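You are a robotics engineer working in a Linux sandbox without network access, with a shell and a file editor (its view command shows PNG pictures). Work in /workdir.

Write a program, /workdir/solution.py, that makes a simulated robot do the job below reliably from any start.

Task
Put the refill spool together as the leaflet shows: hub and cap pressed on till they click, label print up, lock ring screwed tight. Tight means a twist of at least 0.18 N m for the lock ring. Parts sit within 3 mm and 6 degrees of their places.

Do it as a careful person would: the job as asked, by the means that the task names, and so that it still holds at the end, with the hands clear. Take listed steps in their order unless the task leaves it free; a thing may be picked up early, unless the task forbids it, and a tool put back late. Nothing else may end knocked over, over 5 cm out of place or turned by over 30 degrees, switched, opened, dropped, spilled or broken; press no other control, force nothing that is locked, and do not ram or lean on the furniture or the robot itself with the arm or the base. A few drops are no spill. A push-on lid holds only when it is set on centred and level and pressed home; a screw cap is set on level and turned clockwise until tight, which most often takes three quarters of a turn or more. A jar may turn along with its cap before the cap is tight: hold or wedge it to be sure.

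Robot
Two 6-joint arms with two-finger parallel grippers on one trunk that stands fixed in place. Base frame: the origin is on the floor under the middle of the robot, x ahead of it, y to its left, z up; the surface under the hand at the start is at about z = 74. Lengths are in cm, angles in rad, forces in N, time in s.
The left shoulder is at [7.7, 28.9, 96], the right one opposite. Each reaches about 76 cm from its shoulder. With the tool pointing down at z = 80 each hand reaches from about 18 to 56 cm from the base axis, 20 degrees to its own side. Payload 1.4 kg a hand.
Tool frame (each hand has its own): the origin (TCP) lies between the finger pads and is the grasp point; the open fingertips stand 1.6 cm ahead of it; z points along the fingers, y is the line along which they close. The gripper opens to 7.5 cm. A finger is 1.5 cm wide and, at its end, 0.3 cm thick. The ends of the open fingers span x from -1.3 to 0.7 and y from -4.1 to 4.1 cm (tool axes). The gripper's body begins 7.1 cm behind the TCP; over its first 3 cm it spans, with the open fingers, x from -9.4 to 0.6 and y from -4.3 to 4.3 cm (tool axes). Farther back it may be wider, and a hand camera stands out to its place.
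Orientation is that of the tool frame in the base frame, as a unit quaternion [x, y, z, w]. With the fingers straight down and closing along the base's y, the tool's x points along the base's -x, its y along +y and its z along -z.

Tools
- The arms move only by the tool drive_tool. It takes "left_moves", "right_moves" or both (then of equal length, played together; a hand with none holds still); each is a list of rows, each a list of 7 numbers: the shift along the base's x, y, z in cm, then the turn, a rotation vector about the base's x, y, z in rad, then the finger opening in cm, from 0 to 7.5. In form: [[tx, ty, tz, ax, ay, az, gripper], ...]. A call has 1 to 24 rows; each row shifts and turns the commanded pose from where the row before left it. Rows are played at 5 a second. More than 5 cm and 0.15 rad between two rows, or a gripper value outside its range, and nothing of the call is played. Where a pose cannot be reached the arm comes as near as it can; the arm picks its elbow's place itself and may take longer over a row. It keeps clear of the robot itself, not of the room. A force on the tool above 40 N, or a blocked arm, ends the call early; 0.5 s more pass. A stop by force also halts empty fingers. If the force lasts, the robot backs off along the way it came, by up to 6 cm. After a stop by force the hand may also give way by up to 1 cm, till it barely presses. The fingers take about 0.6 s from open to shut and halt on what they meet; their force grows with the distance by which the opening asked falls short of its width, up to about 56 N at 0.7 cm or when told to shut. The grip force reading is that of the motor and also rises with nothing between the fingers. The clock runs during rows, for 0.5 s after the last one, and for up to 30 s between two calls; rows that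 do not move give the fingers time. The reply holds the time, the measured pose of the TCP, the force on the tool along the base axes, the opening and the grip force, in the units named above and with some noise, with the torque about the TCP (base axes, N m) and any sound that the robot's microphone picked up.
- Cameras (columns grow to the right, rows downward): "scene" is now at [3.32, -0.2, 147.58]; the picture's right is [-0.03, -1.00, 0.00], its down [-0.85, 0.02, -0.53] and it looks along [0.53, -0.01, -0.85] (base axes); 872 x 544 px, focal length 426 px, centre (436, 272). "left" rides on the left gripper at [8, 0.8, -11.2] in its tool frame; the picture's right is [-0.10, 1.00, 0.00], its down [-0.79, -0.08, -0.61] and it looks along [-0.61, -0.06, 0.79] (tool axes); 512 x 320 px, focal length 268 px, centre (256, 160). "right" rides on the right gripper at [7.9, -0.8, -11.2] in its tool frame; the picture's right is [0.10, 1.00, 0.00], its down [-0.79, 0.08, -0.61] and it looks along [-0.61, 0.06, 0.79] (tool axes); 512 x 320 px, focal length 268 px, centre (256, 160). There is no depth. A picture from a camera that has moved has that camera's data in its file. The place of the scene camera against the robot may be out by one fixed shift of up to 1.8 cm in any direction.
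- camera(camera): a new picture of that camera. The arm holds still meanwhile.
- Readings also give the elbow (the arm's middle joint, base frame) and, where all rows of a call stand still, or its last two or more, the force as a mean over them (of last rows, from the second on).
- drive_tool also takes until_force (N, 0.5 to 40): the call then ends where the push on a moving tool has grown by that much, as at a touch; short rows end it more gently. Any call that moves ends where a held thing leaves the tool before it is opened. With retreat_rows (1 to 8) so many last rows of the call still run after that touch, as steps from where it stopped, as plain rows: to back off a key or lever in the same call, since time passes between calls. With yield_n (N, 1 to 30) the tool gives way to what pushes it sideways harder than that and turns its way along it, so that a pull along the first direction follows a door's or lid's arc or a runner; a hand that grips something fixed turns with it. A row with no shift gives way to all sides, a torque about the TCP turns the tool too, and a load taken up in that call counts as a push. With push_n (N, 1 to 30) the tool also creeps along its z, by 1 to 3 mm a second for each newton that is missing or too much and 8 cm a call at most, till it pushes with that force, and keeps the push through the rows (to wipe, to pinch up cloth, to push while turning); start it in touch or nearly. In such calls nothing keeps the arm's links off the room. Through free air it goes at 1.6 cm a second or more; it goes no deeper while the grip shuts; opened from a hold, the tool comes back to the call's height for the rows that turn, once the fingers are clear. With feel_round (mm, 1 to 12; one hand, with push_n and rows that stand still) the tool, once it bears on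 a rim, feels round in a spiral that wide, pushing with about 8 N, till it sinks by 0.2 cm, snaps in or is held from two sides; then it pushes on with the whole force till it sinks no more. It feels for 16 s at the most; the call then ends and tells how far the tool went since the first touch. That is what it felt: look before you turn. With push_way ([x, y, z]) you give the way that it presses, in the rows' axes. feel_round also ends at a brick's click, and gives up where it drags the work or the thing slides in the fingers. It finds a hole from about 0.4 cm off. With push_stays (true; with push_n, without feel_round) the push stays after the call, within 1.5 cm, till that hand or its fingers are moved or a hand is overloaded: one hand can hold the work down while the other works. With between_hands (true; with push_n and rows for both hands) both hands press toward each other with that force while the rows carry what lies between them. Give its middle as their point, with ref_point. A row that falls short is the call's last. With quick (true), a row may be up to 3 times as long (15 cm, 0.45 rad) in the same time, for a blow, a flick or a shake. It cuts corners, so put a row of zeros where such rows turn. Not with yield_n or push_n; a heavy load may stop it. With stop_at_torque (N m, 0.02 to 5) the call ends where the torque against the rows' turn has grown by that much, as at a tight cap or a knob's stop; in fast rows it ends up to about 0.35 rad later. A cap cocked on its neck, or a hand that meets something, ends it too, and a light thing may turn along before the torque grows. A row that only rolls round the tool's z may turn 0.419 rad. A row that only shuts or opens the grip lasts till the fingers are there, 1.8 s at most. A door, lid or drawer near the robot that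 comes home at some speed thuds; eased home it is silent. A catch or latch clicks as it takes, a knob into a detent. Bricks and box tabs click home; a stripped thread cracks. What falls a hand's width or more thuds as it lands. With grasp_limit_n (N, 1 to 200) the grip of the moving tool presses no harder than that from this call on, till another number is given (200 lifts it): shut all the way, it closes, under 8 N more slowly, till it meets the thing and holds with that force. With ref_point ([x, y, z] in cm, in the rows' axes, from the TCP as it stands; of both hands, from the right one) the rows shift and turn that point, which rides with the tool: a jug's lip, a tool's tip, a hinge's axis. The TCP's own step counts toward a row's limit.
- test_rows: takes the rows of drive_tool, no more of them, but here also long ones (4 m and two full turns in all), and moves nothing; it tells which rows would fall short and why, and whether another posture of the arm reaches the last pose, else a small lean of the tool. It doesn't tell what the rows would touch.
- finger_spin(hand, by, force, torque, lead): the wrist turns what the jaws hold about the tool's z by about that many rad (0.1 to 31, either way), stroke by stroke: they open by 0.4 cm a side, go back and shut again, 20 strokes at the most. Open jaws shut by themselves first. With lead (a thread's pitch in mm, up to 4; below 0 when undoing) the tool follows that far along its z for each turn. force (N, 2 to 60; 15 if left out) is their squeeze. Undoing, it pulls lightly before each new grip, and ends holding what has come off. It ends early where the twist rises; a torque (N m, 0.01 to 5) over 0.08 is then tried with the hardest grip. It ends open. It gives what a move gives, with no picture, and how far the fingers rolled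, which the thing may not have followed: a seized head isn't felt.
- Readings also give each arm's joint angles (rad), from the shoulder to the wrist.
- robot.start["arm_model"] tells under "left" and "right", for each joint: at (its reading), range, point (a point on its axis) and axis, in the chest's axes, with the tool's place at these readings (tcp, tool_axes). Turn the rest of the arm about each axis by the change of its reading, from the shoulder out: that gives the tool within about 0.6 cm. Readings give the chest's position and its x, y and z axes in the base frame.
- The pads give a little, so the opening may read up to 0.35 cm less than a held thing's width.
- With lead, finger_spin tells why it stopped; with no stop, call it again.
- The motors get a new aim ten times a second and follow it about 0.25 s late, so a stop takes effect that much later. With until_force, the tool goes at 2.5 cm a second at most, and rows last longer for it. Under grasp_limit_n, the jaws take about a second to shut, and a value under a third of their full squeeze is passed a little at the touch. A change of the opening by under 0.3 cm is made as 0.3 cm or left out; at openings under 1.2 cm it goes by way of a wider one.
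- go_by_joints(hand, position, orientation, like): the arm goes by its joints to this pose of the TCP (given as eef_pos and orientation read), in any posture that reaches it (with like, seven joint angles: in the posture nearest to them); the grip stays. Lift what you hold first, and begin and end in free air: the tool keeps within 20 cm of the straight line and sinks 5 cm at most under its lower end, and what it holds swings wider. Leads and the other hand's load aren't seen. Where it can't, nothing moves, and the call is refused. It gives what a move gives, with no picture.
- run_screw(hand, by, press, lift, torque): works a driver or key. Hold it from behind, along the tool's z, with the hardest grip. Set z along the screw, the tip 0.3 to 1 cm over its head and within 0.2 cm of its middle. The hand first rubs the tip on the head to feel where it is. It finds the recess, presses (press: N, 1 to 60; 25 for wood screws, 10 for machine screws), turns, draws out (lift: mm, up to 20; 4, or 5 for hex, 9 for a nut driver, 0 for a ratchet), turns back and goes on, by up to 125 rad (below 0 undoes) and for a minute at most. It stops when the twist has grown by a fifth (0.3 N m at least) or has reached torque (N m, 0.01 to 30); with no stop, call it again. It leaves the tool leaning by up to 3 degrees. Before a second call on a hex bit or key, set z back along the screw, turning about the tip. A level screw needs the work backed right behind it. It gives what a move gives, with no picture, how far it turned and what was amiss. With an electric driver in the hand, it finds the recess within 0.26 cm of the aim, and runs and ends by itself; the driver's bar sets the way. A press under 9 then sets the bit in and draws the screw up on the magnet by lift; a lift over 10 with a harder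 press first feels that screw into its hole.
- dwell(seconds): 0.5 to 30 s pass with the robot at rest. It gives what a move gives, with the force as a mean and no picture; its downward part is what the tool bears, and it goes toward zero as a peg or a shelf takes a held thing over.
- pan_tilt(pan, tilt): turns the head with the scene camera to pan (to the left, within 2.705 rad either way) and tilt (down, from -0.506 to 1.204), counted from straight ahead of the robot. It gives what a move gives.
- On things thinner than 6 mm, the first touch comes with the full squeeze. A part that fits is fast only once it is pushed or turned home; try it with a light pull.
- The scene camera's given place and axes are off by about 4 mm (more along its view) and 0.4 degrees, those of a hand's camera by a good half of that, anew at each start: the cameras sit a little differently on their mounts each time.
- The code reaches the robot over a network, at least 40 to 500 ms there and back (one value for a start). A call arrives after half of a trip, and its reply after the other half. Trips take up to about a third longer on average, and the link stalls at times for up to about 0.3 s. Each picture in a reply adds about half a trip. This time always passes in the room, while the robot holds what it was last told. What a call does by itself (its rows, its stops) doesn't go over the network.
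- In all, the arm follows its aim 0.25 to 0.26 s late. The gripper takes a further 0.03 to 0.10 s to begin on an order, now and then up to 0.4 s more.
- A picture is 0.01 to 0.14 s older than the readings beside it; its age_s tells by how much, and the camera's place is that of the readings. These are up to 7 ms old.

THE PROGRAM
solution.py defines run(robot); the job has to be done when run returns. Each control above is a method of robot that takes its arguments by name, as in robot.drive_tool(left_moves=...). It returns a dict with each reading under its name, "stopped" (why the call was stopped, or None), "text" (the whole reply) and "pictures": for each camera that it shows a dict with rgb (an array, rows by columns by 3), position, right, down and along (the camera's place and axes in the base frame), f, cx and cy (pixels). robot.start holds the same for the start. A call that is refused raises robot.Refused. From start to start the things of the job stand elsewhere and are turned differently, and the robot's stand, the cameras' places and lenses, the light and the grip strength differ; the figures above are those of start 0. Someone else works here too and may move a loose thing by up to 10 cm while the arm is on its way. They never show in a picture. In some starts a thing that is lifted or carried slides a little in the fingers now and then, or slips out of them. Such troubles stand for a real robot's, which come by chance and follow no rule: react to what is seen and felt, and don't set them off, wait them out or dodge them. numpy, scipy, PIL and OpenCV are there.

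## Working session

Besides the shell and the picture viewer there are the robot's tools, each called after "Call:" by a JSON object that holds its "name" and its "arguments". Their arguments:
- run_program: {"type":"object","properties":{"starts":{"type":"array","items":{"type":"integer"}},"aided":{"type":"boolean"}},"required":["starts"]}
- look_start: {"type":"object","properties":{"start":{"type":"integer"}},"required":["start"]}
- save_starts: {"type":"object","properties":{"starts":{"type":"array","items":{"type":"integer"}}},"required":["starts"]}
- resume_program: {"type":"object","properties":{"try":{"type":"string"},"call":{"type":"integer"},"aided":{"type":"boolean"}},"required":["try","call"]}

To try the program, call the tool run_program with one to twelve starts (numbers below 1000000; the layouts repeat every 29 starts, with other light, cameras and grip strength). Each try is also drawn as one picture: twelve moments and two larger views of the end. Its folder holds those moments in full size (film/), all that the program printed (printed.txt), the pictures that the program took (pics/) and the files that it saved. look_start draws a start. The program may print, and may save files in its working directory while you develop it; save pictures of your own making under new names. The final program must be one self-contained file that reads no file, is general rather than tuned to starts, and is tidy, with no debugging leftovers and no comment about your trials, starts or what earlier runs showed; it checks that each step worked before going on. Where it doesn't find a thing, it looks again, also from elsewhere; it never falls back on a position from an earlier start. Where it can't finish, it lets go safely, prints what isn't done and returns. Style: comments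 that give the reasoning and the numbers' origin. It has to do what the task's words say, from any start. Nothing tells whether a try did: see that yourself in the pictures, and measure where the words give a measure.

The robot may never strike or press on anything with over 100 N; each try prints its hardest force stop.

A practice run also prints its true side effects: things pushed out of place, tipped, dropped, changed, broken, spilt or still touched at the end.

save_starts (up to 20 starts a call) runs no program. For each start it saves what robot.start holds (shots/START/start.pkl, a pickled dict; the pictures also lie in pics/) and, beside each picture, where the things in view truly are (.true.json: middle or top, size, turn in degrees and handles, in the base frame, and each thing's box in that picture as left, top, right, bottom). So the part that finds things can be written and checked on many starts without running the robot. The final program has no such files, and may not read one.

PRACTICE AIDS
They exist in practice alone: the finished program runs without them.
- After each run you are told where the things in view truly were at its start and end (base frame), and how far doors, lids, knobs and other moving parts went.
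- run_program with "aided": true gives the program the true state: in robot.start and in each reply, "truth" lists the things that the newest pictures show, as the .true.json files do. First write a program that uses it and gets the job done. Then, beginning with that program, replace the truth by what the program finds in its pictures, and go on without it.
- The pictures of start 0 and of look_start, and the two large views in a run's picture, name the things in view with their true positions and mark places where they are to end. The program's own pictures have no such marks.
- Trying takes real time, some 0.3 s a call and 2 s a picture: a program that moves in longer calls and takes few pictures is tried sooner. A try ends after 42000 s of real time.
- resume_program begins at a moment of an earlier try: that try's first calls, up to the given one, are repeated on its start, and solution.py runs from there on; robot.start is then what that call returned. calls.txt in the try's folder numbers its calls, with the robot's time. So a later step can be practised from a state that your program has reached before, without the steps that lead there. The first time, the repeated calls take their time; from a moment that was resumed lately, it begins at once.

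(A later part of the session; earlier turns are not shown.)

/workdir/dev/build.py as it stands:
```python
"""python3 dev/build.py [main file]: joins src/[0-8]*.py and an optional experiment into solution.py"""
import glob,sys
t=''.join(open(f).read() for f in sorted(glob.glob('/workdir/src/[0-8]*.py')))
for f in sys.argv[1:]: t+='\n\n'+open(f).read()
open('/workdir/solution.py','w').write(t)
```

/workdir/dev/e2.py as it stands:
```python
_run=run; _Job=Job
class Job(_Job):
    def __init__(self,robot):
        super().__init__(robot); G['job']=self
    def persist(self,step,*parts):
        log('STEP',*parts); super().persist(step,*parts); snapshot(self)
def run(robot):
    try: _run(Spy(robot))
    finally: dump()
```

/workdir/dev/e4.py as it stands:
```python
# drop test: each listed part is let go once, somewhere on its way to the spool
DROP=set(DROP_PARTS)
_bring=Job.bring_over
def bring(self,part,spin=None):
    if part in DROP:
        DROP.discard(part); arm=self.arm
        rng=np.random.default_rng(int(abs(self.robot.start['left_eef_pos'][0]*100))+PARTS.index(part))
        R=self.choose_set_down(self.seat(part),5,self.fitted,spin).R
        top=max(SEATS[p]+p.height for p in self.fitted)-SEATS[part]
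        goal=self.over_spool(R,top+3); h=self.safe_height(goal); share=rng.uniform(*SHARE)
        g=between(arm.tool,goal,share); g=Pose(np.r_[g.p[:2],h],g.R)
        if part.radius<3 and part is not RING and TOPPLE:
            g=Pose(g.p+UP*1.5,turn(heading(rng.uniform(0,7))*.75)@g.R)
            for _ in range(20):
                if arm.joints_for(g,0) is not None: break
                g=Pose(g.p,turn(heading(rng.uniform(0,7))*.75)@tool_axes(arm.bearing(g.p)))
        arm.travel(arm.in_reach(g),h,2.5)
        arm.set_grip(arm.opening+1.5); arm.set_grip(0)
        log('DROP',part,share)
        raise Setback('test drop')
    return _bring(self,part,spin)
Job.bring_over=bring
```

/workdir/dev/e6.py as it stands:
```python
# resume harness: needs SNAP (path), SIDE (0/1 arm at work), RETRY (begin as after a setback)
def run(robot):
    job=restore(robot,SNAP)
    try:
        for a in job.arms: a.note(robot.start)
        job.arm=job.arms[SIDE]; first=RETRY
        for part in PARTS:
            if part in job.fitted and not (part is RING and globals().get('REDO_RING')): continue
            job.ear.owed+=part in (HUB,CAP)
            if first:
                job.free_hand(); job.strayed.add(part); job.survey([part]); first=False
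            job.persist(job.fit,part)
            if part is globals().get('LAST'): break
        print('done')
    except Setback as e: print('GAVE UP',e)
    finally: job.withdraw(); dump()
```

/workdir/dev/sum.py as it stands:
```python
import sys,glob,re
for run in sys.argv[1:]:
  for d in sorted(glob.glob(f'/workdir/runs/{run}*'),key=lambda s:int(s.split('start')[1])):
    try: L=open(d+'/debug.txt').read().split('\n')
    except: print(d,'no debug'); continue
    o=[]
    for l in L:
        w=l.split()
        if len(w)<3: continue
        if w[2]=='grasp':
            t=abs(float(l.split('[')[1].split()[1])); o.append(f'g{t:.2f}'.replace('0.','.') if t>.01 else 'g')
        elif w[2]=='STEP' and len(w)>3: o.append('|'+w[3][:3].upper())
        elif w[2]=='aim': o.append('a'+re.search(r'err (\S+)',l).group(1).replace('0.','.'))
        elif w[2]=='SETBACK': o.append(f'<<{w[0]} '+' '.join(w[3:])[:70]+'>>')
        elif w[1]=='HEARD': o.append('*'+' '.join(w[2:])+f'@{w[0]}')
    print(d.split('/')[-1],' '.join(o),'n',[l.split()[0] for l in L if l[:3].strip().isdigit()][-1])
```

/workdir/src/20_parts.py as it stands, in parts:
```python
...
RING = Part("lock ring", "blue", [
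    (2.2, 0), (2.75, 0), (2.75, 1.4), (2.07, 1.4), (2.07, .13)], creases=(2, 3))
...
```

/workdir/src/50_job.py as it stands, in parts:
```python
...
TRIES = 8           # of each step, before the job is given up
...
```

Call:
{"name": "run_program", "arguments": {"starts": [100,101,102,103,104,105,106,107,108,109,110,111], "aided": false}}

```text
start 100: the program ran to its end; ended at 889 s after 675 calls; force stops 0; side effects: none; picture: runs/039_start100/film.png
truly, at the start (base frame, cm): lower flange middle [54.9, 14.0, 74.6], turned -96.0 degrees; filament refill middle [57.4, 44.4, 76.2], turned -9.0 degrees; upper flange middle [61.0, -20.7, 76.4], turned -90.0 degrees; label ring middle [50.8, -32.7, 76.3], turned -90.0 degrees; desiccant cartridge middle [57.0, 28.0, 76.8], turned -134.0 degrees; refill hub middle [48.3, 31.8, 77.2], turned -96.0 degrees; lock ring middle [33.9, -12.0, 74.7], turned 139.0 degrees; flange tray middle [57.0, -25.5, 75.1], turned -90.0 degrees; refill tray middle [56.0, 38.4, 74.6], turned -96.0 degrees
truly, at the end (base frame, cm): lower flange middle [34.1, 5.4, 74.6], turned -130.0 degrees; filament refill middle [34.0, 5.4, 76.2], turned 16.0 degrees; upper flange middle [34.1, 5.5, 78.4], turned -10.0 degrees; label ring middle [34.1, 5.4, 78.7], turned -44.0 degrees; refill hub middle [34.1, 5.4, 77.2], turned -157.0 degrees; lock ring middle [34.1, 5.4, 79.5], turned 142.0 degrees; hub cap middle [34.1, 5.4, 80.3], turned -30.0 degrees; refill tray middle [56.0, 38.4, 74.6], turned -96.0 degrees; near end flap middle [45.0, 78.5, 74.1], turned to 150.0 degrees (shut 0.0, open 170.0)
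truly, parts that move: near end flap turns from 0 (shut) to 170 (open) degrees: 150 at the start, 150 to 150 on the way, 150 at the end
The spool is put together.

start 101: the program ran to its end; ended at 1057 s after 669 calls; force stops 0; side effects: none; picture: runs/039_start101/film.png
truly, at the start (base frame, cm): lower flange middle [52.2, 12.0, 74.6], turned 164.0 degrees; filament refill middle [53.5, 47.1, 76.2], turned -90.0 degrees; upper flange middle [55.9, -15.3, 76.4], turned -92.0 degrees; label ring middle [45.3, -27.0, 76.3], turned -92.0 degrees; desiccant cartridge middle [54.8, 36.8, 76.8], turned 45.0 degrees; refill hub middle [43.5, 35.2, 77.2], turned -90.0 degrees; lock ring middle [42.7, -18.6, 75.1], turned 36.0 degrees; hub cap middle [59.2, -26.5, 75.3], turned 31.0 degrees; flange tray middle [51.7, -20.0, 75.1], turned -92.0 degrees; refill tray middle [50.5, 42.7, 74.6], turned -90.0 degrees
truly, at the end (base frame, cm): lower flange middle [32.8, 4.6, 74.6], turned -170.0 degrees; filament refill middle [32.9, 4.5, 76.2], turned -115.0 degrees; upper flange middle [32.8, 4.6, 78.4], turned 8.0 degrees; label ring middle [32.8, 4.5, 78.7], turned -50.0 degrees; refill hub middle [32.8, 4.6, 77.2], turned -144.0 degrees; lock ring middle [32.8, 4.6, 79.5], turned 62.0 degrees; hub cap middle [32.8, 4.6, 80.3], turned 75.0 degrees; refill tray middle [50.5, 42.7, 74.6], turned -90.0 degrees; near end flap middle [40.0, 83.5, 74.1], turned to 150.0 degrees (shut 0.0, open 170.0)
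truly, parts that move: near end flap turns from 0 (shut) to 170 (open) degrees: 150 at the start, 150 to 150 on the way, 150 at the end
Trying again: the left arm was stopped: stopped in row 8 (left hand): the held thing left the tool; the commanded pose is now the measured one.
The spool is put together.

start 102: the program ran to its end; ended at 1008 s after 647 calls; force stops 0; side effects: none; picture: runs/039_start102/film.png
truly, at the start (base frame, cm): lower flange middle [47.1, 1.7, 74.6], turned 178.0 degrees; filament refill middle [57.0, 43.2, 76.2], turned -74.0 degrees; upper flange middle [56.0, -20.7, 76.4], turned -90.0 degrees; label ring middle [45.8, -32.7, 76.3], turned -90.0 degrees; desiccant cartridge middle [51.5, 31.1, 76.8], turned 139.0 degrees; refill hub middle [34.6, 23.7, 76.8], turned -72.0 degrees; lock ring middle [30.1, -16.0, 74.7], turned 46.0 degrees; hub cap middle [66.9, -37.0, 74.9], turned -41.0 degrees; flange tray middle [52.0, -25.5, 75.1], turned -90.0 degrees
truly, at the end (base frame, cm): lower flange middle [35.1, 2.2, 74.6], turned -137.0 degrees; filament refill middle [35.1, 2.1, 76.2], turned -86.0 degrees; upper flange middle [35.1, 2.1, 78.4], turned -17.0 degrees; label ring middle [35.0, 2.2, 78.7], turned -43.0 degrees; refill hub middle [35.1, 2.2, 77.2], turned -106.0 degrees; lock ring middle [35.1, 2.2, 79.5], turned 58.0 degrees; hub cap middle [35.1, 2.2, 80.3], turned 11.0 degrees; refill tray middle [52.6, 37.4, 74.6], turned -92.0 degrees; near end flap middle [40.0, 78.5, 74.1], turned to 150.0 degrees (shut 0.0, open 170.0); flange tray middle [52.0, -25.5, 75.1], turned -90.0 degrees
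truly, parts that move: near end flap turns from 0 (shut) to 170 (open) degrees: 150 at the start, 150 to 150 on the way, 150 at the end
The spool is put together.

start 103: the program ran to its end; ended at 847 s after 620 calls; force stops 0; side effects: none; picture: runs/039_start103/film.png
truly, at the start (base frame, cm): lower flange middle [47.9, 15.5, 74.6], turned -60.0 degrees; filament refill middle [55.7, 46.9, 76.2], turned -88.0 degrees; upper flange middle [57.4, -12.4, 76.4], turned -92.0 degrees; label ring middle [46.8, -24.1, 76.3], turned -92.0 degrees; desiccant cartridge middle [51.2, 36.0, 76.8], turned -89.0 degrees; refill hub middle [33.5, 35.9, 76.8], turned 15.0 degrees; lock ring middle [29.3, -3.9, 74.7], turned -44.0 degrees; hub cap middle [59.6, 0.1, 74.9], turned -165.0 degrees; refill tray middle [52.9, 42.3, 74.6], turned -88.0 degrees; flange tray middle [53.2, -17.1, 75.1], turned -92.0 degrees
truly, at the end (base frame, cm): lower flange middle [32.5, 11.4, 74.6], turned -73.0 degrees; filament refill middle [32.5, 11.5, 76.2], turned -95.0 degrees; upper flange middle [32.4, 11.3, 78.4], turned -15.0 degrees; label ring middle [32.4, 11.4, 78.7], turned -38.0 degrees; refill hub middle [32.5, 11.4, 77.2], turned -32.0 degrees; lock ring middle [32.5, 11.4, 79.5], turned 7.0 degrees; hub cap middle [32.5, 11.4, 80.3], turned -168.0 degrees; refill tray middle [52.9, 42.3, 74.6], turned -88.0 degrees
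The spool is put together.

start 104: the program ran to its end; ended at 1089 s after 671 calls; force stops 0; side effects: none; picture: runs/039_start104/film.png
truly, at the start (base frame, cm): lower flange middle [51.5, 8.0, 74.6], turned 8.0 degrees; filament refill middle [59.9, 40.6, 76.2], turned 31.0 degrees; upper flange middle [59.3, -21.9, 76.4], turned -91.0 degrees; label ring middle [48.9, -33.7, 76.3], turned -91.0 degrees; desiccant cartridge middle [56.9, 26.5, 76.8], turned -19.0 degrees; refill hub middle [46.3, 30.1, 77.2], turned 126.0 degrees; lock ring middle [38.0, -7.8, 74.7], turned -64.0 degrees; hub cap middle [64.2, -38.1, 75.3], turned -179.0 degrees; flange tray middle [55.2, -26.6, 75.1], turned -91.0 degrees; refill tray middle [55.3, 34.1, 74.6], turned -89.0 degrees
truly, at the end (base frame, cm): lower flange middle [31.2, 6.9, 74.6], turned -114.0 degrees; filament refill middle [31.1, 6.9, 76.2], turned 47.0 degrees; upper flange middle [31.3, 6.9, 78.4], turned -43.0 degrees; label ring middle [31.2, 6.8, 78.7], turned -115.0 degrees; refill hub middle [31.2, 6.9, 77.2], turned 56.0 degrees; lock ring middle [31.2, 6.9, 79.5], turned -78.0 degrees; hub cap middle [31.2, 6.9, 80.3], turned -95.0 degrees; near end flap middle [45.0, 78.5, 74.1], turned to 150.0 degrees (shut 0.0, open 170.0); refill tray middle [55.3, 34.1, 74.6], turned -89.0 degrees; flange tray middle [55.2, -26.6, 75.1], turned -91.0 degrees
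truly, parts that move: near end flap turns from 0 (shut) to 170 (open) degrees: 150 at the start, 150 to 150 on the way, 150 at the end
Trying again: the left arm was stopped: stopped in row 1 (left hand): the held thing left the tool; the commanded pose is now the measured one.
Trying again: the desiccant cartridge has not come to sit on its place.
The spool is put together.

start 105: the program ran to its end; ended at 1129 s after 673 calls; force stops 0; side effects: none; picture: runs/039_start105/film.png
truly, at the start (base frame, cm): lower flange middle [52.5, 11.8, 74.6], turned -55.0 degrees; filament refill middle [54.4, 50.8, 76.2], turned -87.0 degrees; upper flange middle [55.3, -16.0, 76.4], turned -107.0 degrees; label ring middle [42.1, -24.5, 76.3], turned -107.0 degrees; desiccant cartridge middle [58.2, 41.8, 76.8], turned -166.0 degrees; refill hub middle [25.7, 34.7, 76.8], turned 40.0 degrees; lock ring middle [44.2, -11.3, 75.1], turned -107.0 degrees; hub cap middle [51.3, -30.4, 75.3], turned 35.0 degrees; flange tray middle [50.1, -19.4, 75.1], turned -107.0 degrees
truly, at the end (base frame, cm): lower flange middle [33.5, 5.2, 74.6], turned -25.0 degrees; filament refill middle [33.4, 5.2, 76.2], turned -113.0 degrees; upper flange middle [33.4, 5.2, 78.4], turned -31.0 degrees; label ring middle [33.4, 5.3, 78.7], turned -66.0 degrees; refill hub middle [33.5, 5.2, 77.2], turned 31.0 degrees; lock ring middle [33.5, 5.2, 79.5], turned -91.0 degrees; hub cap middle [33.5, 5.2, 80.3], turned 35.0 degrees; refill tray middle [51.7, 46.1, 74.6], turned -87.0 degrees
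truly, parts that move: near end flap turns from 0 (shut) to 170 (open) degrees: 150 at the start, 150 to 150 on the way, 150 at the end
The spool is put together.

start 106: the program ran to its end; ended at 1044 s after 690 calls; force stops 0; side effects: none; picture: runs/039_start106/film.png
truly, at the start (base frame, cm): lower flange middle [53.0, 2.0, 74.6], turned -49.0 degrees; filament refill middle [55.7, 34.4, 76.2], turned 2.0 degrees; upper flange middle [54.4, -23.8, 76.4], turned -103.0 degrees; label ring middle [41.8, -33.3, 76.3], turned -103.0 degrees; desiccant cartridge middle [57.1, 22.7, 76.8], turned -85.0 degrees; refill hub middle [41.8, 31.7, 77.2], turned 165.0 degrees; lock ring middle [41.0, -23.2, 75.1], turned 88.0 degrees; hub cap middle [57.6, -38.9, 75.3], turned 172.0 degrees; refill tray middle [50.4, 30.7, 74.6], turned -85.0 degrees; flange tray middle [49.4, -27.6, 75.1], turned -103.0 degrees
truly, at the end (base frame, cm): lower flange middle [34.4, -0.7, 74.6], turned -73.0 degrees; filament refill middle [34.3, -0.8, 76.2], turned -26.0 degrees; upper flange middle [34.4, -0.8, 78.4], turned -77.0 degrees; label ring middle [34.3, -0.7, 78.7], turned -60.0 degrees; desiccant cartridge middle [34.5, -0.7, 76.8], turned 146.0 degrees; refill hub middle [34.4, -0.7, 77.2], turned 79.0 degrees; lock ring middle [34.4, -0.7, 79.5], turned 135.0 degrees; hub cap middle [34.4, -0.7, 80.3], turned -132.0 degrees; near end flap middle [40.0, 73.5, 74.1], turned to 150.0 degrees (shut 0.0, open 170.0); refill tray middle [50.4, 30.7, 74.6], turned -85.0 degrees; flange tray middle [49.4, -27.6, 75.1], turned -103.0 degrees
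truly, parts that move: near end flap turns from 0 (shut) to 170 (open) degrees: 150 at the start, 150 to 150 on the way, 150 at the end
Trying again: the left arm was stopped: stopped in row 1 (left hand): the held thing left the tool; the commanded pose is now the measured one.
Trying again: the right arm was stopped: stopped in row 3 (right hand): the held thing left the tool; the commanded pose is now the measured one.
Trying again: the fingers missed the cap.
The spool is put together.

start 107: the program ran to its end; ended at 1286 s after 966 calls; force stops 0; side effects: none; picture: runs/039_start107/film.png
truly, at the start (base frame, cm): lower flange middle [53.1, 3.1, 74.6], turned 113.0 degrees; filament refill middle [59.6, 30.2, 76.2], turned -180.0 degrees; upper flange middle [55.7, -27.5, 76.4], turned -88.0 degrees; label ring middle [45.9, -39.9, 76.3], turned -88.0 degrees; desiccant cartridge middle [63.9, 19.7, 76.8], turned 130.0 degrees; refill hub middle [45.4, 25.4, 77.2], turned 115.0 degrees; lock ring middle [44.0, -11.9, 74.7], turned -103.0 degrees; hub cap middle [54.1, -43.3, 75.3], turned -31.0 degrees; refill tray middle [53.5, 28.8, 74.6], turned -91.0 degrees; near end flap middle [40.0, 73.5, 74.1], turned to 150.0 degrees (shut 0.0, open 170.0); flange tray middle [51.8, -32.5, 75.1], turned -88.0 degrees
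truly, at the end (base frame, cm): lower flange middle [35.0, 3.0, 74.6], turned 95.0 degrees; filament refill middle [35.1, 3.0, 76.2], turned -170.0 degrees; upper flange middle [35.0, 3.0, 78.4], turned 164.0 degrees; label ring middle [35.0, 3.0, 78.7], turned 163.0 degrees; refill hub middle [35.0, 3.0, 77.2], turned -100.0 degrees; lock ring middle [35.0, 3.0, 79.5], turned 106.0 degrees; hub cap middle [35.0, 3.0, 80.3], turned 92.0 degrees; near end flap middle [40.0, 73.5, 74.1], turned to 150.0 degrees (shut 0.0, open 170.0); flange tray middle [51.9, -32.5, 75.1], turned -88.0 degrees; refill tray middle [53.5, 28.8, 74.6], turned -91.0 degrees
truly, parts that move: near end flap turns from 0 (shut) to 170 (open) degrees: 150 at the start, 150 to 150 on the way, 150 at the end
Trying again: the cap does not slide on.
The spool is put together.

start 108: the program ran to its end; ended at 858 s after 625 calls; force stops 0; side effects: none; picture: runs/039_start108/film.png
truly, at the start (base frame, cm): lower flange middle [46.8, 8.4, 74.6], turned 148.0 degrees; filament refill middle [54.8, 43.0, 76.2], turned -90.0 degrees; upper flange middle [54.2, -14.8, 76.4], turned -93.0 degrees; label ring middle [43.3, -26.2, 76.3], turned -93.0 degrees; desiccant cartridge middle [49.5, 29.9, 76.8], turned -155.0 degrees; refill hub middle [42.7, 39.9, 77.2], turned 72.0 degrees; lock ring middle [40.5, -17.7, 75.1], turned -147.0 degrees; hub cap middle [59.9, -28.7, 75.3], turned 68.0 degrees; flange tray middle [49.9, -19.3, 75.1], turned -93.0 degrees; refill tray middle [50.7, 40.9, 74.6], turned -90.0 degrees
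truly, at the end (base frame, cm): lower flange middle [33.9, 4.1, 74.6], turned 132.0 degrees; filament refill middle [33.9, 4.1, 76.2], turned -119.0 degrees; upper flange middle [34.0, 4.2, 78.4], turned -49.0 degrees; label ring middle [33.9, 4.2, 78.7], turned -51.0 degrees; refill hub middle [33.9, 4.1, 77.2], turned 12.0 degrees; lock ring middle [33.9, 4.1, 79.5], turned -121.0 degrees; hub cap middle [33.9, 4.1, 80.3], turned 124.0 degrees; refill tray middle [50.7, 40.9, 74.6], turned -90.0 degrees; near end flap middle [40.0, 83.5, 74.1], turned to 150.0 degrees (shut 0.0, open 170.0)
truly, parts that move: near end flap turns from 0 (shut) to 170 (open) degrees: 150 at the start, 150 to 150 on the way, 150 at the end
The spool is put together.

start 109: the program ran to its end; ended at 999 s after 716 calls; force stops 0; side effects: none; picture: runs/039_start109/film.png
truly, at the start (base frame, cm): lower flange middle [48.3, 10.4, 74.6], turned 93.0 degrees; filament refill middle [55.3, 41.8, 76.2], turned -1.0 degrees; upper flange middle [56.0, -15.7, 76.4], turned -90.0 degrees; label ring middle [45.8, -27.7, 76.3], turned -90.0 degrees; desiccant cartridge middle [55.2, 27.0, 76.8], turned -44.0 degrees; refill hub middle [41.7, 43.6, 77.2], turned 153.0 degrees; lock ring middle [34.8, -16.0, 74.7], turned -51.0 degrees; hub cap middle [54.1, -31.6, 75.3], turned -25.0 degrees; flange tray middle [52.0, -20.5, 75.1], turned -90.0 degrees; refill tray middle [51.2, 39.1, 74.6], turned -96.0 degrees
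truly, at the end (base frame, cm): lower flange middle [33.3, 4.2, 74.6], turned 77.0 degrees; filament refill middle [33.2, 4.3, 76.2], turned -31.0 degrees; upper flange middle [33.2, 4.1, 78.4], turned 17.0 degrees; label ring middle [33.2, 4.3, 78.7], turned -46.0 degrees; refill hub middle [33.3, 4.2, 77.2], turned 92.0 degrees; lock ring middle [33.3, 4.2, 79.5], turned -34.0 degrees; hub cap middle [33.3, 4.2, 80.3], turned 112.0 degrees; refill tray middle [51.2, 39.1, 74.6], turned -96.0 degrees; near end flap middle [40.0, 83.5, 74.1], turned to 150.0 degrees (shut 0.0, open 170.0)
truly, parts that move: near end flap turns from 0 (shut) to 170 (open) degrees: 150 at the start, 150 to 150 on the way, 150 at the end
Trying again: the left arm was stopped: stopped in row 13 (left hand): the held thing left the tool; the commanded pose is now the measured one.
The spool is put together.

start 110: the program ran to its end; ended at 795 s after 624 calls; force stops 0; side effects: none; picture: runs/039_start110/film.png
truly, at the start (base frame, cm): lower flange middle [51.8, 7.5, 74.6], turned -37.0 degrees; filament refill middle [53.4, 38.7, 76.2], turned -91.0 degrees; upper flange middle [56.0, -20.7, 76.4], turned -90.0 degrees; label ring middle [45.8, -32.7, 76.3], turned -90.0 degrees; desiccant cartridge middle [66.4, 31.3, 76.4], turned -144.0 degrees; refill hub middle [41.7, 30.4, 77.2], turned 125.0 degrees; lock ring middle [28.9, -15.0, 74.7], turned 25.0 degrees; hub cap middle [52.2, -40.6, 75.2], turned 5.0 degrees; flange tray middle [52.0, -25.5, 75.1], turned -90.0 degrees; near end flap middle [40.0, 78.5, 74.1], turned to 150.0 degrees (shut 0.0, open 170.0); refill tray middle [50.3, 34.2, 74.6], turned -91.0 degrees
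truly, at the end (base frame, cm): lower flange middle [35.7, 2.6, 74.6], turned 20.0 degrees; filament refill middle [35.8, 2.7, 76.2], turned -144.0 degrees; upper flange middle [35.8, 2.6, 78.4], turned -38.0 degrees; label ring middle [35.8, 2.6, 78.7], turned -49.0 degrees; refill hub middle [35.7, 2.6, 77.2], turned 77.0 degrees; lock ring middle [35.7, 2.6, 79.5], turned 21.0 degrees; hub cap middle [35.7, 2.6, 80.3], turned 135.0 degrees; refill tray middle [50.3, 34.2, 74.6], turned -92.0 degrees; near end flap middle [40.0, 78.5, 74.1], turned to 150.0 degrees (shut 0.0, open 170.0); flange tray middle [52.0, -25.5, 75.1], turned -90.0 degrees
truly, parts that move: near end flap turns from 0 (shut) to 170 (open) degrees: 150 at the start, 150 to 150 on the way, 150 at the end
The spool is put together.

start 111: the program ran to its end; ended at 909 s after 648 calls; force stops 0; side effects: none; picture: runs/039_start111/film.png
truly, at the start (base frame, cm): lower flange middle [47.8, -4.2, 74.6], turned -180.0 degrees; filament refill middle [56.0, 34.5, 76.2], turned -25.0 degrees; upper flange middle [54.8, -29.2, 76.4], turned -100.0 degrees; label ring middle [42.7, -39.2, 76.3], turned -100.0 degrees; desiccant cartridge middle [53.9, 18.5, 76.8], turned -46.0 degrees; refill hub middle [43.1, 24.8, 77.2], turned -90.0 degrees; lock ring middle [36.5, -19.1, 74.7], turned -121.0 degrees; hub cap middle [59.4, -42.8, 75.4], turned -152.0 degrees; refill tray middle [51.2, 27.8, 74.6], turned -81.0 degrees; flange tray middle [50.1, -33.2, 75.1], turned -100.0 degrees; near end flap middle [40.0, 73.5, 74.1], turned to 150.0 degrees (shut 0.0, open 170.0)
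truly, at the end (base frame, cm): lower flange middle [34.1, -5.1, 74.6], turned -103.0 degrees; filament refill middle [34.2, -5.1, 76.2], turned -81.0 degrees; upper flange middle [34.2, -5.0, 78.4], turned -46.0 degrees; label ring middle [34.1, -5.0, 78.7], turned -52.0 degrees; desiccant cartridge middle [34.1, -5.1, 76.8], turned -132.0 degrees; refill hub middle [34.1, -5.1, 77.2], turned -144.0 degrees; lock ring middle [34.1, -5.1, 79.5], turned -87.0 degrees; hub cap middle [34.1, -5.1, 80.3], turned -100.0 degrees; near end flap middle [40.0, 73.5, 74.1], turned to 150.0 degrees (shut 0.0, open 170.0); flange tray middle [50.1, -33.2, 75.1], turned -100.0 degrees; refill tray middle [51.3, 27.8, 74.6], turned -81.0 degrees
truly, parts that move: near end flap turns from 0 (shut) to 170 (open) degrees: 150 at the start, 150 to 150 on the way, 150 at the end
The spool is put together.
```

```bash
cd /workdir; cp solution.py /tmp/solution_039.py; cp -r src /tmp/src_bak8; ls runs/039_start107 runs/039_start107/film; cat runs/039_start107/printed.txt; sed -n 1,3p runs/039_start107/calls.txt
```

```text
runs/039_start107:
calls.txt
film
film.png
pics
printed.txt
solution.py

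runs/039_start107/film:
00_0s.png
01_52s.png
02_95s.png
03_135s.png
04_207s.png
05_323s.png
06_496s.png
07_646s.png
08_796s.png
09_934s.png
10_1148s.png
11_1286s.png
Trying again: the cap does not slide on.
The spool is put together.
1 3.4 s drive_tool
2 4.5 s drive_tool
3 4.6 s camera
```

View /workdir/runs/039_start107/film.png

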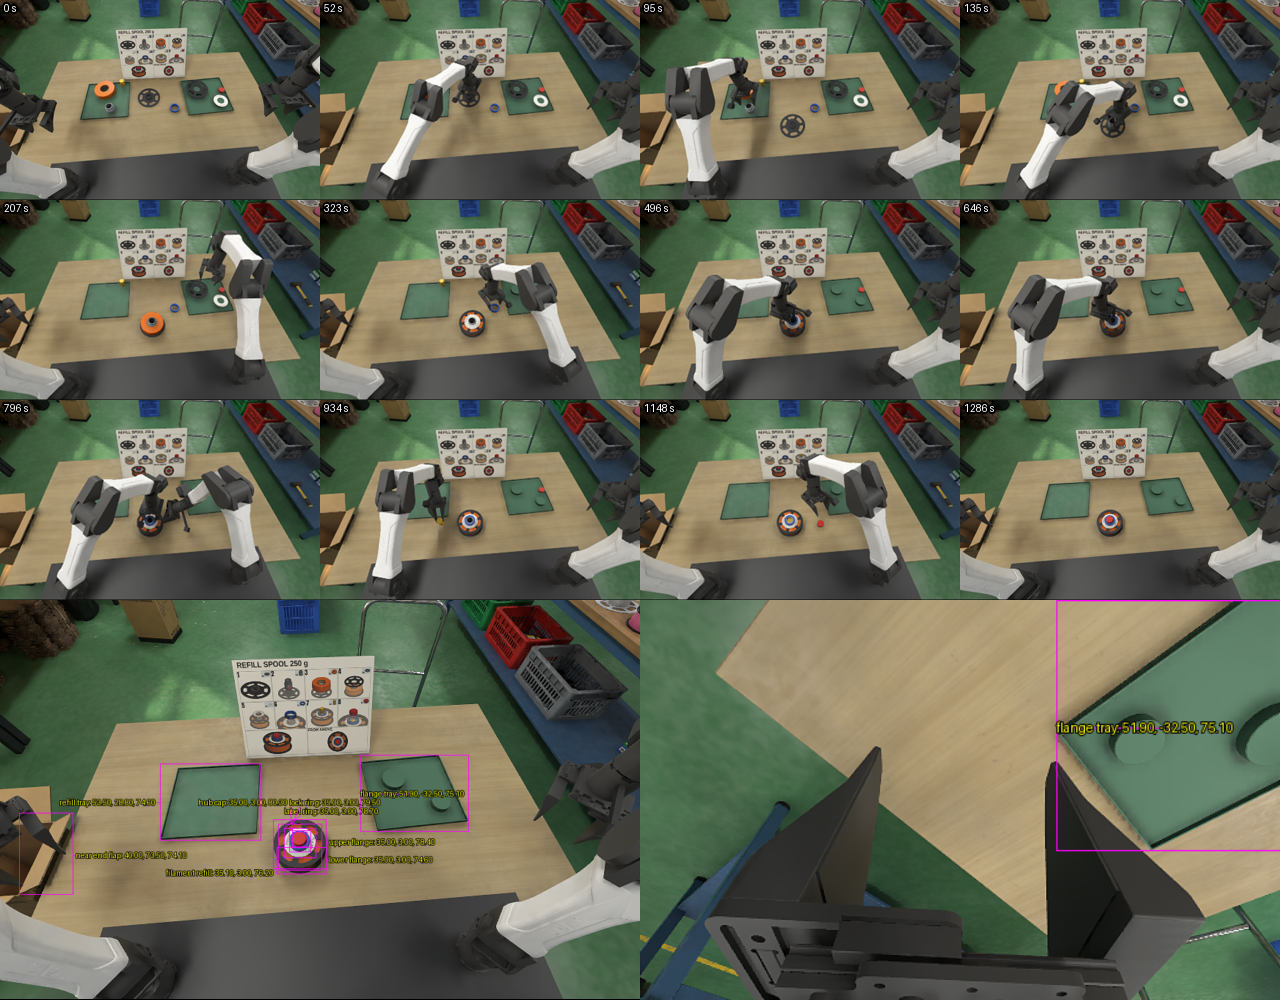

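```bash
cd /workdir; ls runs/038_start42/*.pkl; grep -n -E 'DROP lock|SNAP' runs/038_start42/debug.txt; cat > /tmp/cfg.py <<E
SNAP='$(ls -v /workdir/runs/038_start42/snap*.pkl | tail -1)'; SIDE=1; RETRY=True; TRIES=3; LAST=RING
E
cat /tmp/cfg.py; python3 dev/build.py dev/dbg.py dev/e2.py /tmp/cfg.py dev/e6.py
```

```text
runs/038_start42/fits.pkl
runs/038_start42/log.pkl
runs/038_start42/snap146.pkl
runs/038_start42/snap21.pkl
runs/038_start42/snap242.pkl
runs/038_start42/snap327.pkl
runs/038_start42/snap409.pkl
runs/038_start42/snap57.pkl
16:SNAP 21
26:SNAP 57
57:SNAP 146
88:SNAP 242
118:SNAP 327
150:SNAP 409
158:433 r DROP lock r true [ 33.4 -12.5  74. ] t180 0.56
SNAP='/workdir/runs/038_start42/snap409.pkl'; SIDE=1; RETRY=True; TRIES=3; LAST=RING
```

Call:
{"name": "resume_program", "arguments": {"try": "038_start42", "call": 433, "aided": true}}

```text
start 42: the program ran to its end; ended at 1157 s after 417 calls; force stops 0; side effects: none; picture: runs/040_start42/film.png
truly, at the start (base frame, cm): lower flange middle [54.9, 14.0, 74.6], turned -96.0 degrees; filament refill middle [57.4, 44.4, 76.2], turned -9.0 degrees; upper flange middle [61.0, -20.7, 76.4], turned -90.0 degrees; label ring middle [50.8, -32.7, 76.3], turned -90.0 degrees; desiccant cartridge middle [57.0, 28.0, 76.8], turned -134.0 degrees; refill hub middle [48.3, 31.8, 77.2], turned -96.0 degrees; lock ring middle [33.9, -12.0, 74.7], turned 139.0 degrees; hub cap middle [67.2, -36.8, 75.3], turned -101.0 degrees; refill tray middle [56.0, 38.4, 74.6], turned -96.0 degrees; flange tray middle [57.0, -25.5, 75.1], turned -90.0 degrees; near end flap middle [45.0, 78.5, 74.1], turned to 150.0 degrees (shut 0.0, open 170.0)
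truly, at the end (base frame, cm): lower flange middle [34.9, 2.3, 74.6], turned -123.0 degrees; filament refill middle [34.9, 2.4, 76.2], turned -35.0 degrees; upper flange middle [34.9, 2.3, 78.4], turned -124.0 degrees; label ring middle [34.9, 2.2, 78.7], turned -10.0 degrees; desiccant cartridge middle [57.0, 28.0, 76.8], turned -134.0 degrees; refill hub middle [34.9, 2.3, 77.2], turned -153.0 degrees; lock ring middle [34.9, 2.3, 79.5], turned -28.0 degrees; hub cap middle [67.2, -36.8, 75.3], turned -101.0 degrees; near end flap middle [45.0, 78.5, 74.1], turned to 150.0 degrees (shut 0.0, open 170.0); refill tray middle [56.0, 38.4, 74.6], turned -96.0 degrees
truly, parts that move: near end flap turns from 0 (shut) to 170 (open) degrees: 150 at the start, 150 to 150 on the way, 150 at the end
done
```

```bash
cd /workdir; python3 dev/sum.py 040; grep -E 'lock r|aside|grasp' runs/040_start42/debug.txt | cut -c1-140 | head -48
```

```text
040_start42 |LOC g a.09 g.70 g.49 g.70 g a.08 n 400
  8 r survey lock r true [ 33.4 -12.5  74. ] t180 s0.95 [ 31.75 -12.34  73.88] lean[ 0.23 -0.03]
  8 r STEP lock r true [ 33.4 -12.5  74. ] t180
 11 r spot lock r true [ 33.4 -12.5  74. ] t180 s0.95 [ 31.74 -12.55  73.43] lean[ 0.66 -0.01]
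 15 r spot lock r true [ 33.4 -12.5  74. ] t180 s0.94 [ 31.72 -12.62  73.5 ] lean[0.68 0.22]
 17 r grasp [ 0.58  0.   -1.  ]
 23 r load lock r true [ 33.7 -12.5  76.5] t180 s0.91 [ 32.   -12.63  76.15] lean[-0.12  0.13] [-0.03  0.02 -0.06]
 27 r load lock r true [35.1  1.5 83.2] t180 s0.84 [33.22  1.6  82.94] lean[0.36 0.6 ] [ 0.04 -0.   -0.09]
 29 r load lock r true [34.9  1.3 81.6] t180 s0.86 [33.07  1.43 81.31] lean[0.31 0.44] [ 0.    0.   -0.02]
 34 r load lock r true [34.9  1.5 80.8] t179 s0.89 [33.03  1.62 80.47] lean[0.09 0.85] [-0.  0. -0.]
 40 r aim lock r believed [-0.01  0.01  1.49] true [-0.1  0.   1.5] err 0.09 lean [0.85 0.68] t179
 52 r inspect lock r true [34.9  1.6 78.8] t180 s0.94 [33.17  1.64 78.58] lean[2.46 0.87] [ 0.02  0.09 -0.92]
 52 r inspect lock r true [34.9  1.6 78.8] t180 s0.94 [33.18  1.65 78.55] lean[2.09 0.83] [ 0.03  0.1  -0.04]
 59 l ring lock r true [34.9  1.6 78.8] t180 s0.94 [33.57  2.52 78.98] lean[0.36 1.36] [ 0.03  0.09 -0.06]
 73 l load lock r true [35.   1.3 81. ] t179 s0.86 [33.59  2.12 82.01] lean[-0.53  0.23] [-0.07  0.01  0.02]
 77 l load lock r true [46.8 15.8 75.8] t179 s0.93 [45.29 16.11 76.63] lean[-0.46 -0.56] [-0.04  0.    0.03]
 88 l spot lock r true [46.5 15.9 74. ] t180 s0.95 [45.03 16.06 74.74] lean[0.03 0.04]
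 92 l spot lock r true [46.5 15.9 74. ] t180 s0.94 [44.97 16.02 75.3 ] lean[-0.   -0.12]
 97 l spot lock r true [46.5 15.9 74. ] t180 s0.92 [45.18 15.86 74.74] lean[-0.25 -0.31]
101 l grasp [-0.32  0.7  -1.  ]
110 l load lock r true [46.3 15.9 76.1] t179 s0.94 [44.98 15.89 76.95] lean[-0.76 -0.1 ] [0.03 0.01 0.05]
110 l aside -2.43 False
114 l load lock r true [46.3 16.2 75.9] t103 s0.91 [45.22 16.71 79.46] lean[-19.6  -52.29] [0.01 0.   0.05]
128 l spot lock r true [47.1 16.6 73.6] t90 s0.90 [45.83 16.95 77.26] lean[-19.25 -53.96]
132 l spot lock r true [47.1 16.6 73.6] t90 s0.91 [45.94 17.94 77.17] lean[-19.16 -53.99]
135 l spot lock r true [47.1 16.6 73.6] t90 s0.92 [46.03 18.1  77.22] lean[-19.11 -54.01]
139 l grasp [ 1.2   0.49 -1.  ]
149 l load lock r true [47.1 16.6 75.7] t90 s0.87 [45.86 17.9  79.47] lean[-18.6  -54.19] [ 0.23 -0.   -0.24]
149 l aside -1.09 False
153 l load lock r true [46.5 15.8 76.5] t90 s0.90 [45.62 15.89 79.42] lean[-54.67  17.13] [ 0.1   0.   -0.12]
163 l spot lock r true [46.2 15.7 73.5] t90 s0.90 [45.45 15.65 76.55] lean[-54.86  16.54]
167 l spot lock r true [46.2 15.7 73.5] t90 s0.92 [45.35 15.6  76.65] lean[-54.78  16.8 ]
170 l spot lock r true [46.2 15.7 73.5] t90 s0.94 [45.49 15.55 76.11] lean[-54.81  16.7 ]
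172 l grasp [-0.33  0.7  -1.  ]
183 l load lock r true [46.  15.7 75.9] t90 s0.95 [45.21 15.6  78.5 ] lean[-54.75  16.89] [ 0.08  0.   -0.09]
183 l aside -0.89 False
187 l load lock r true [45.8 16.2 75.4] t14 s0.96 [44.64 16.09 76.91] lean[ -5.93 -12.33] [ 0.   -0.    0.02]
198 l spot lock r true [46.2 16.2 74. ] t0 s0.97 [44.98 16.07 74.71] lean[ 0.23 -0.39]
202 l spot lock r true [46.2 16.2 74. ] t0 s0.97 [44.6  16.46 74.58] lean[ 0.09 -0.15]
205 l spot lock r true [46.2 16.2 74. ] t0 s0.96 [44.59 16.36 74.69] lean[ 0.11 -0.17]
209 l grasp [-1.07  0.   -1.  ]
216 l load lock r true [46.4 16.1 76.5] t0 s0.95 [44.67 16.24 77.31] lean[-0.08  0.34] [-0.02  0.01 -0.04]
220 l load lock r true [34.9  1.5 83.3] t0 s0.84 [33.5   2.24 84.26] lean[ 0.19 -0.21] [ 0.05  0.02 -0.07]
223 l load lock r true [34.8  1.5 81.4] t0 s0.89 [33.37  2.28 82.35] lean[ 0.35 -0.29] [ 0.   -0.   -0.03]
227 l load lock r true [34.9  1.3 80.8] t0 s0.88 [33.55  2.04 81.67] lean[-0.14 -0.02] [-0.02 -0.01  0.01]
228 l aim lock r believed [-0.01 -0.02  1.65] true [ 0.  -0.1  1.6] err 0.08 lean [ 0.27 -0.18] t0
238 l inspect lock r true [34.8  1.4 79.7] t0 s0.95 [33.56  2.24 80.49] lean[-0.12 -0.26] [ 0.04 -0.03 -0.06]
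243 l ring lock r true [34.8  1.4 79.7] t0 s0.91 [33.58  2.41 79.89] lean[-0.16 -0.12] [0.02 0.05 0.85]
248 l ring lock r true [34.8  1.4 79.7] t0 s0.92 [33.57  2.42 79.89] lean[-0.08  0.37] [0.03 0.06 0.85]
```

```bash
cd /workdir; echo "DROP_PARTS=(HUB,REFILL,UPPER,LABEL,RING,CARTRIDGE,CAP); SHARE=(0,1); TOPPLE=False; TRIES=6" > /tmp/cfg.py; python3 dev/build.py dev/dbg.py dev/e2.py /tmp/cfg.py dev/e4.py
```

```text
(no output)
```

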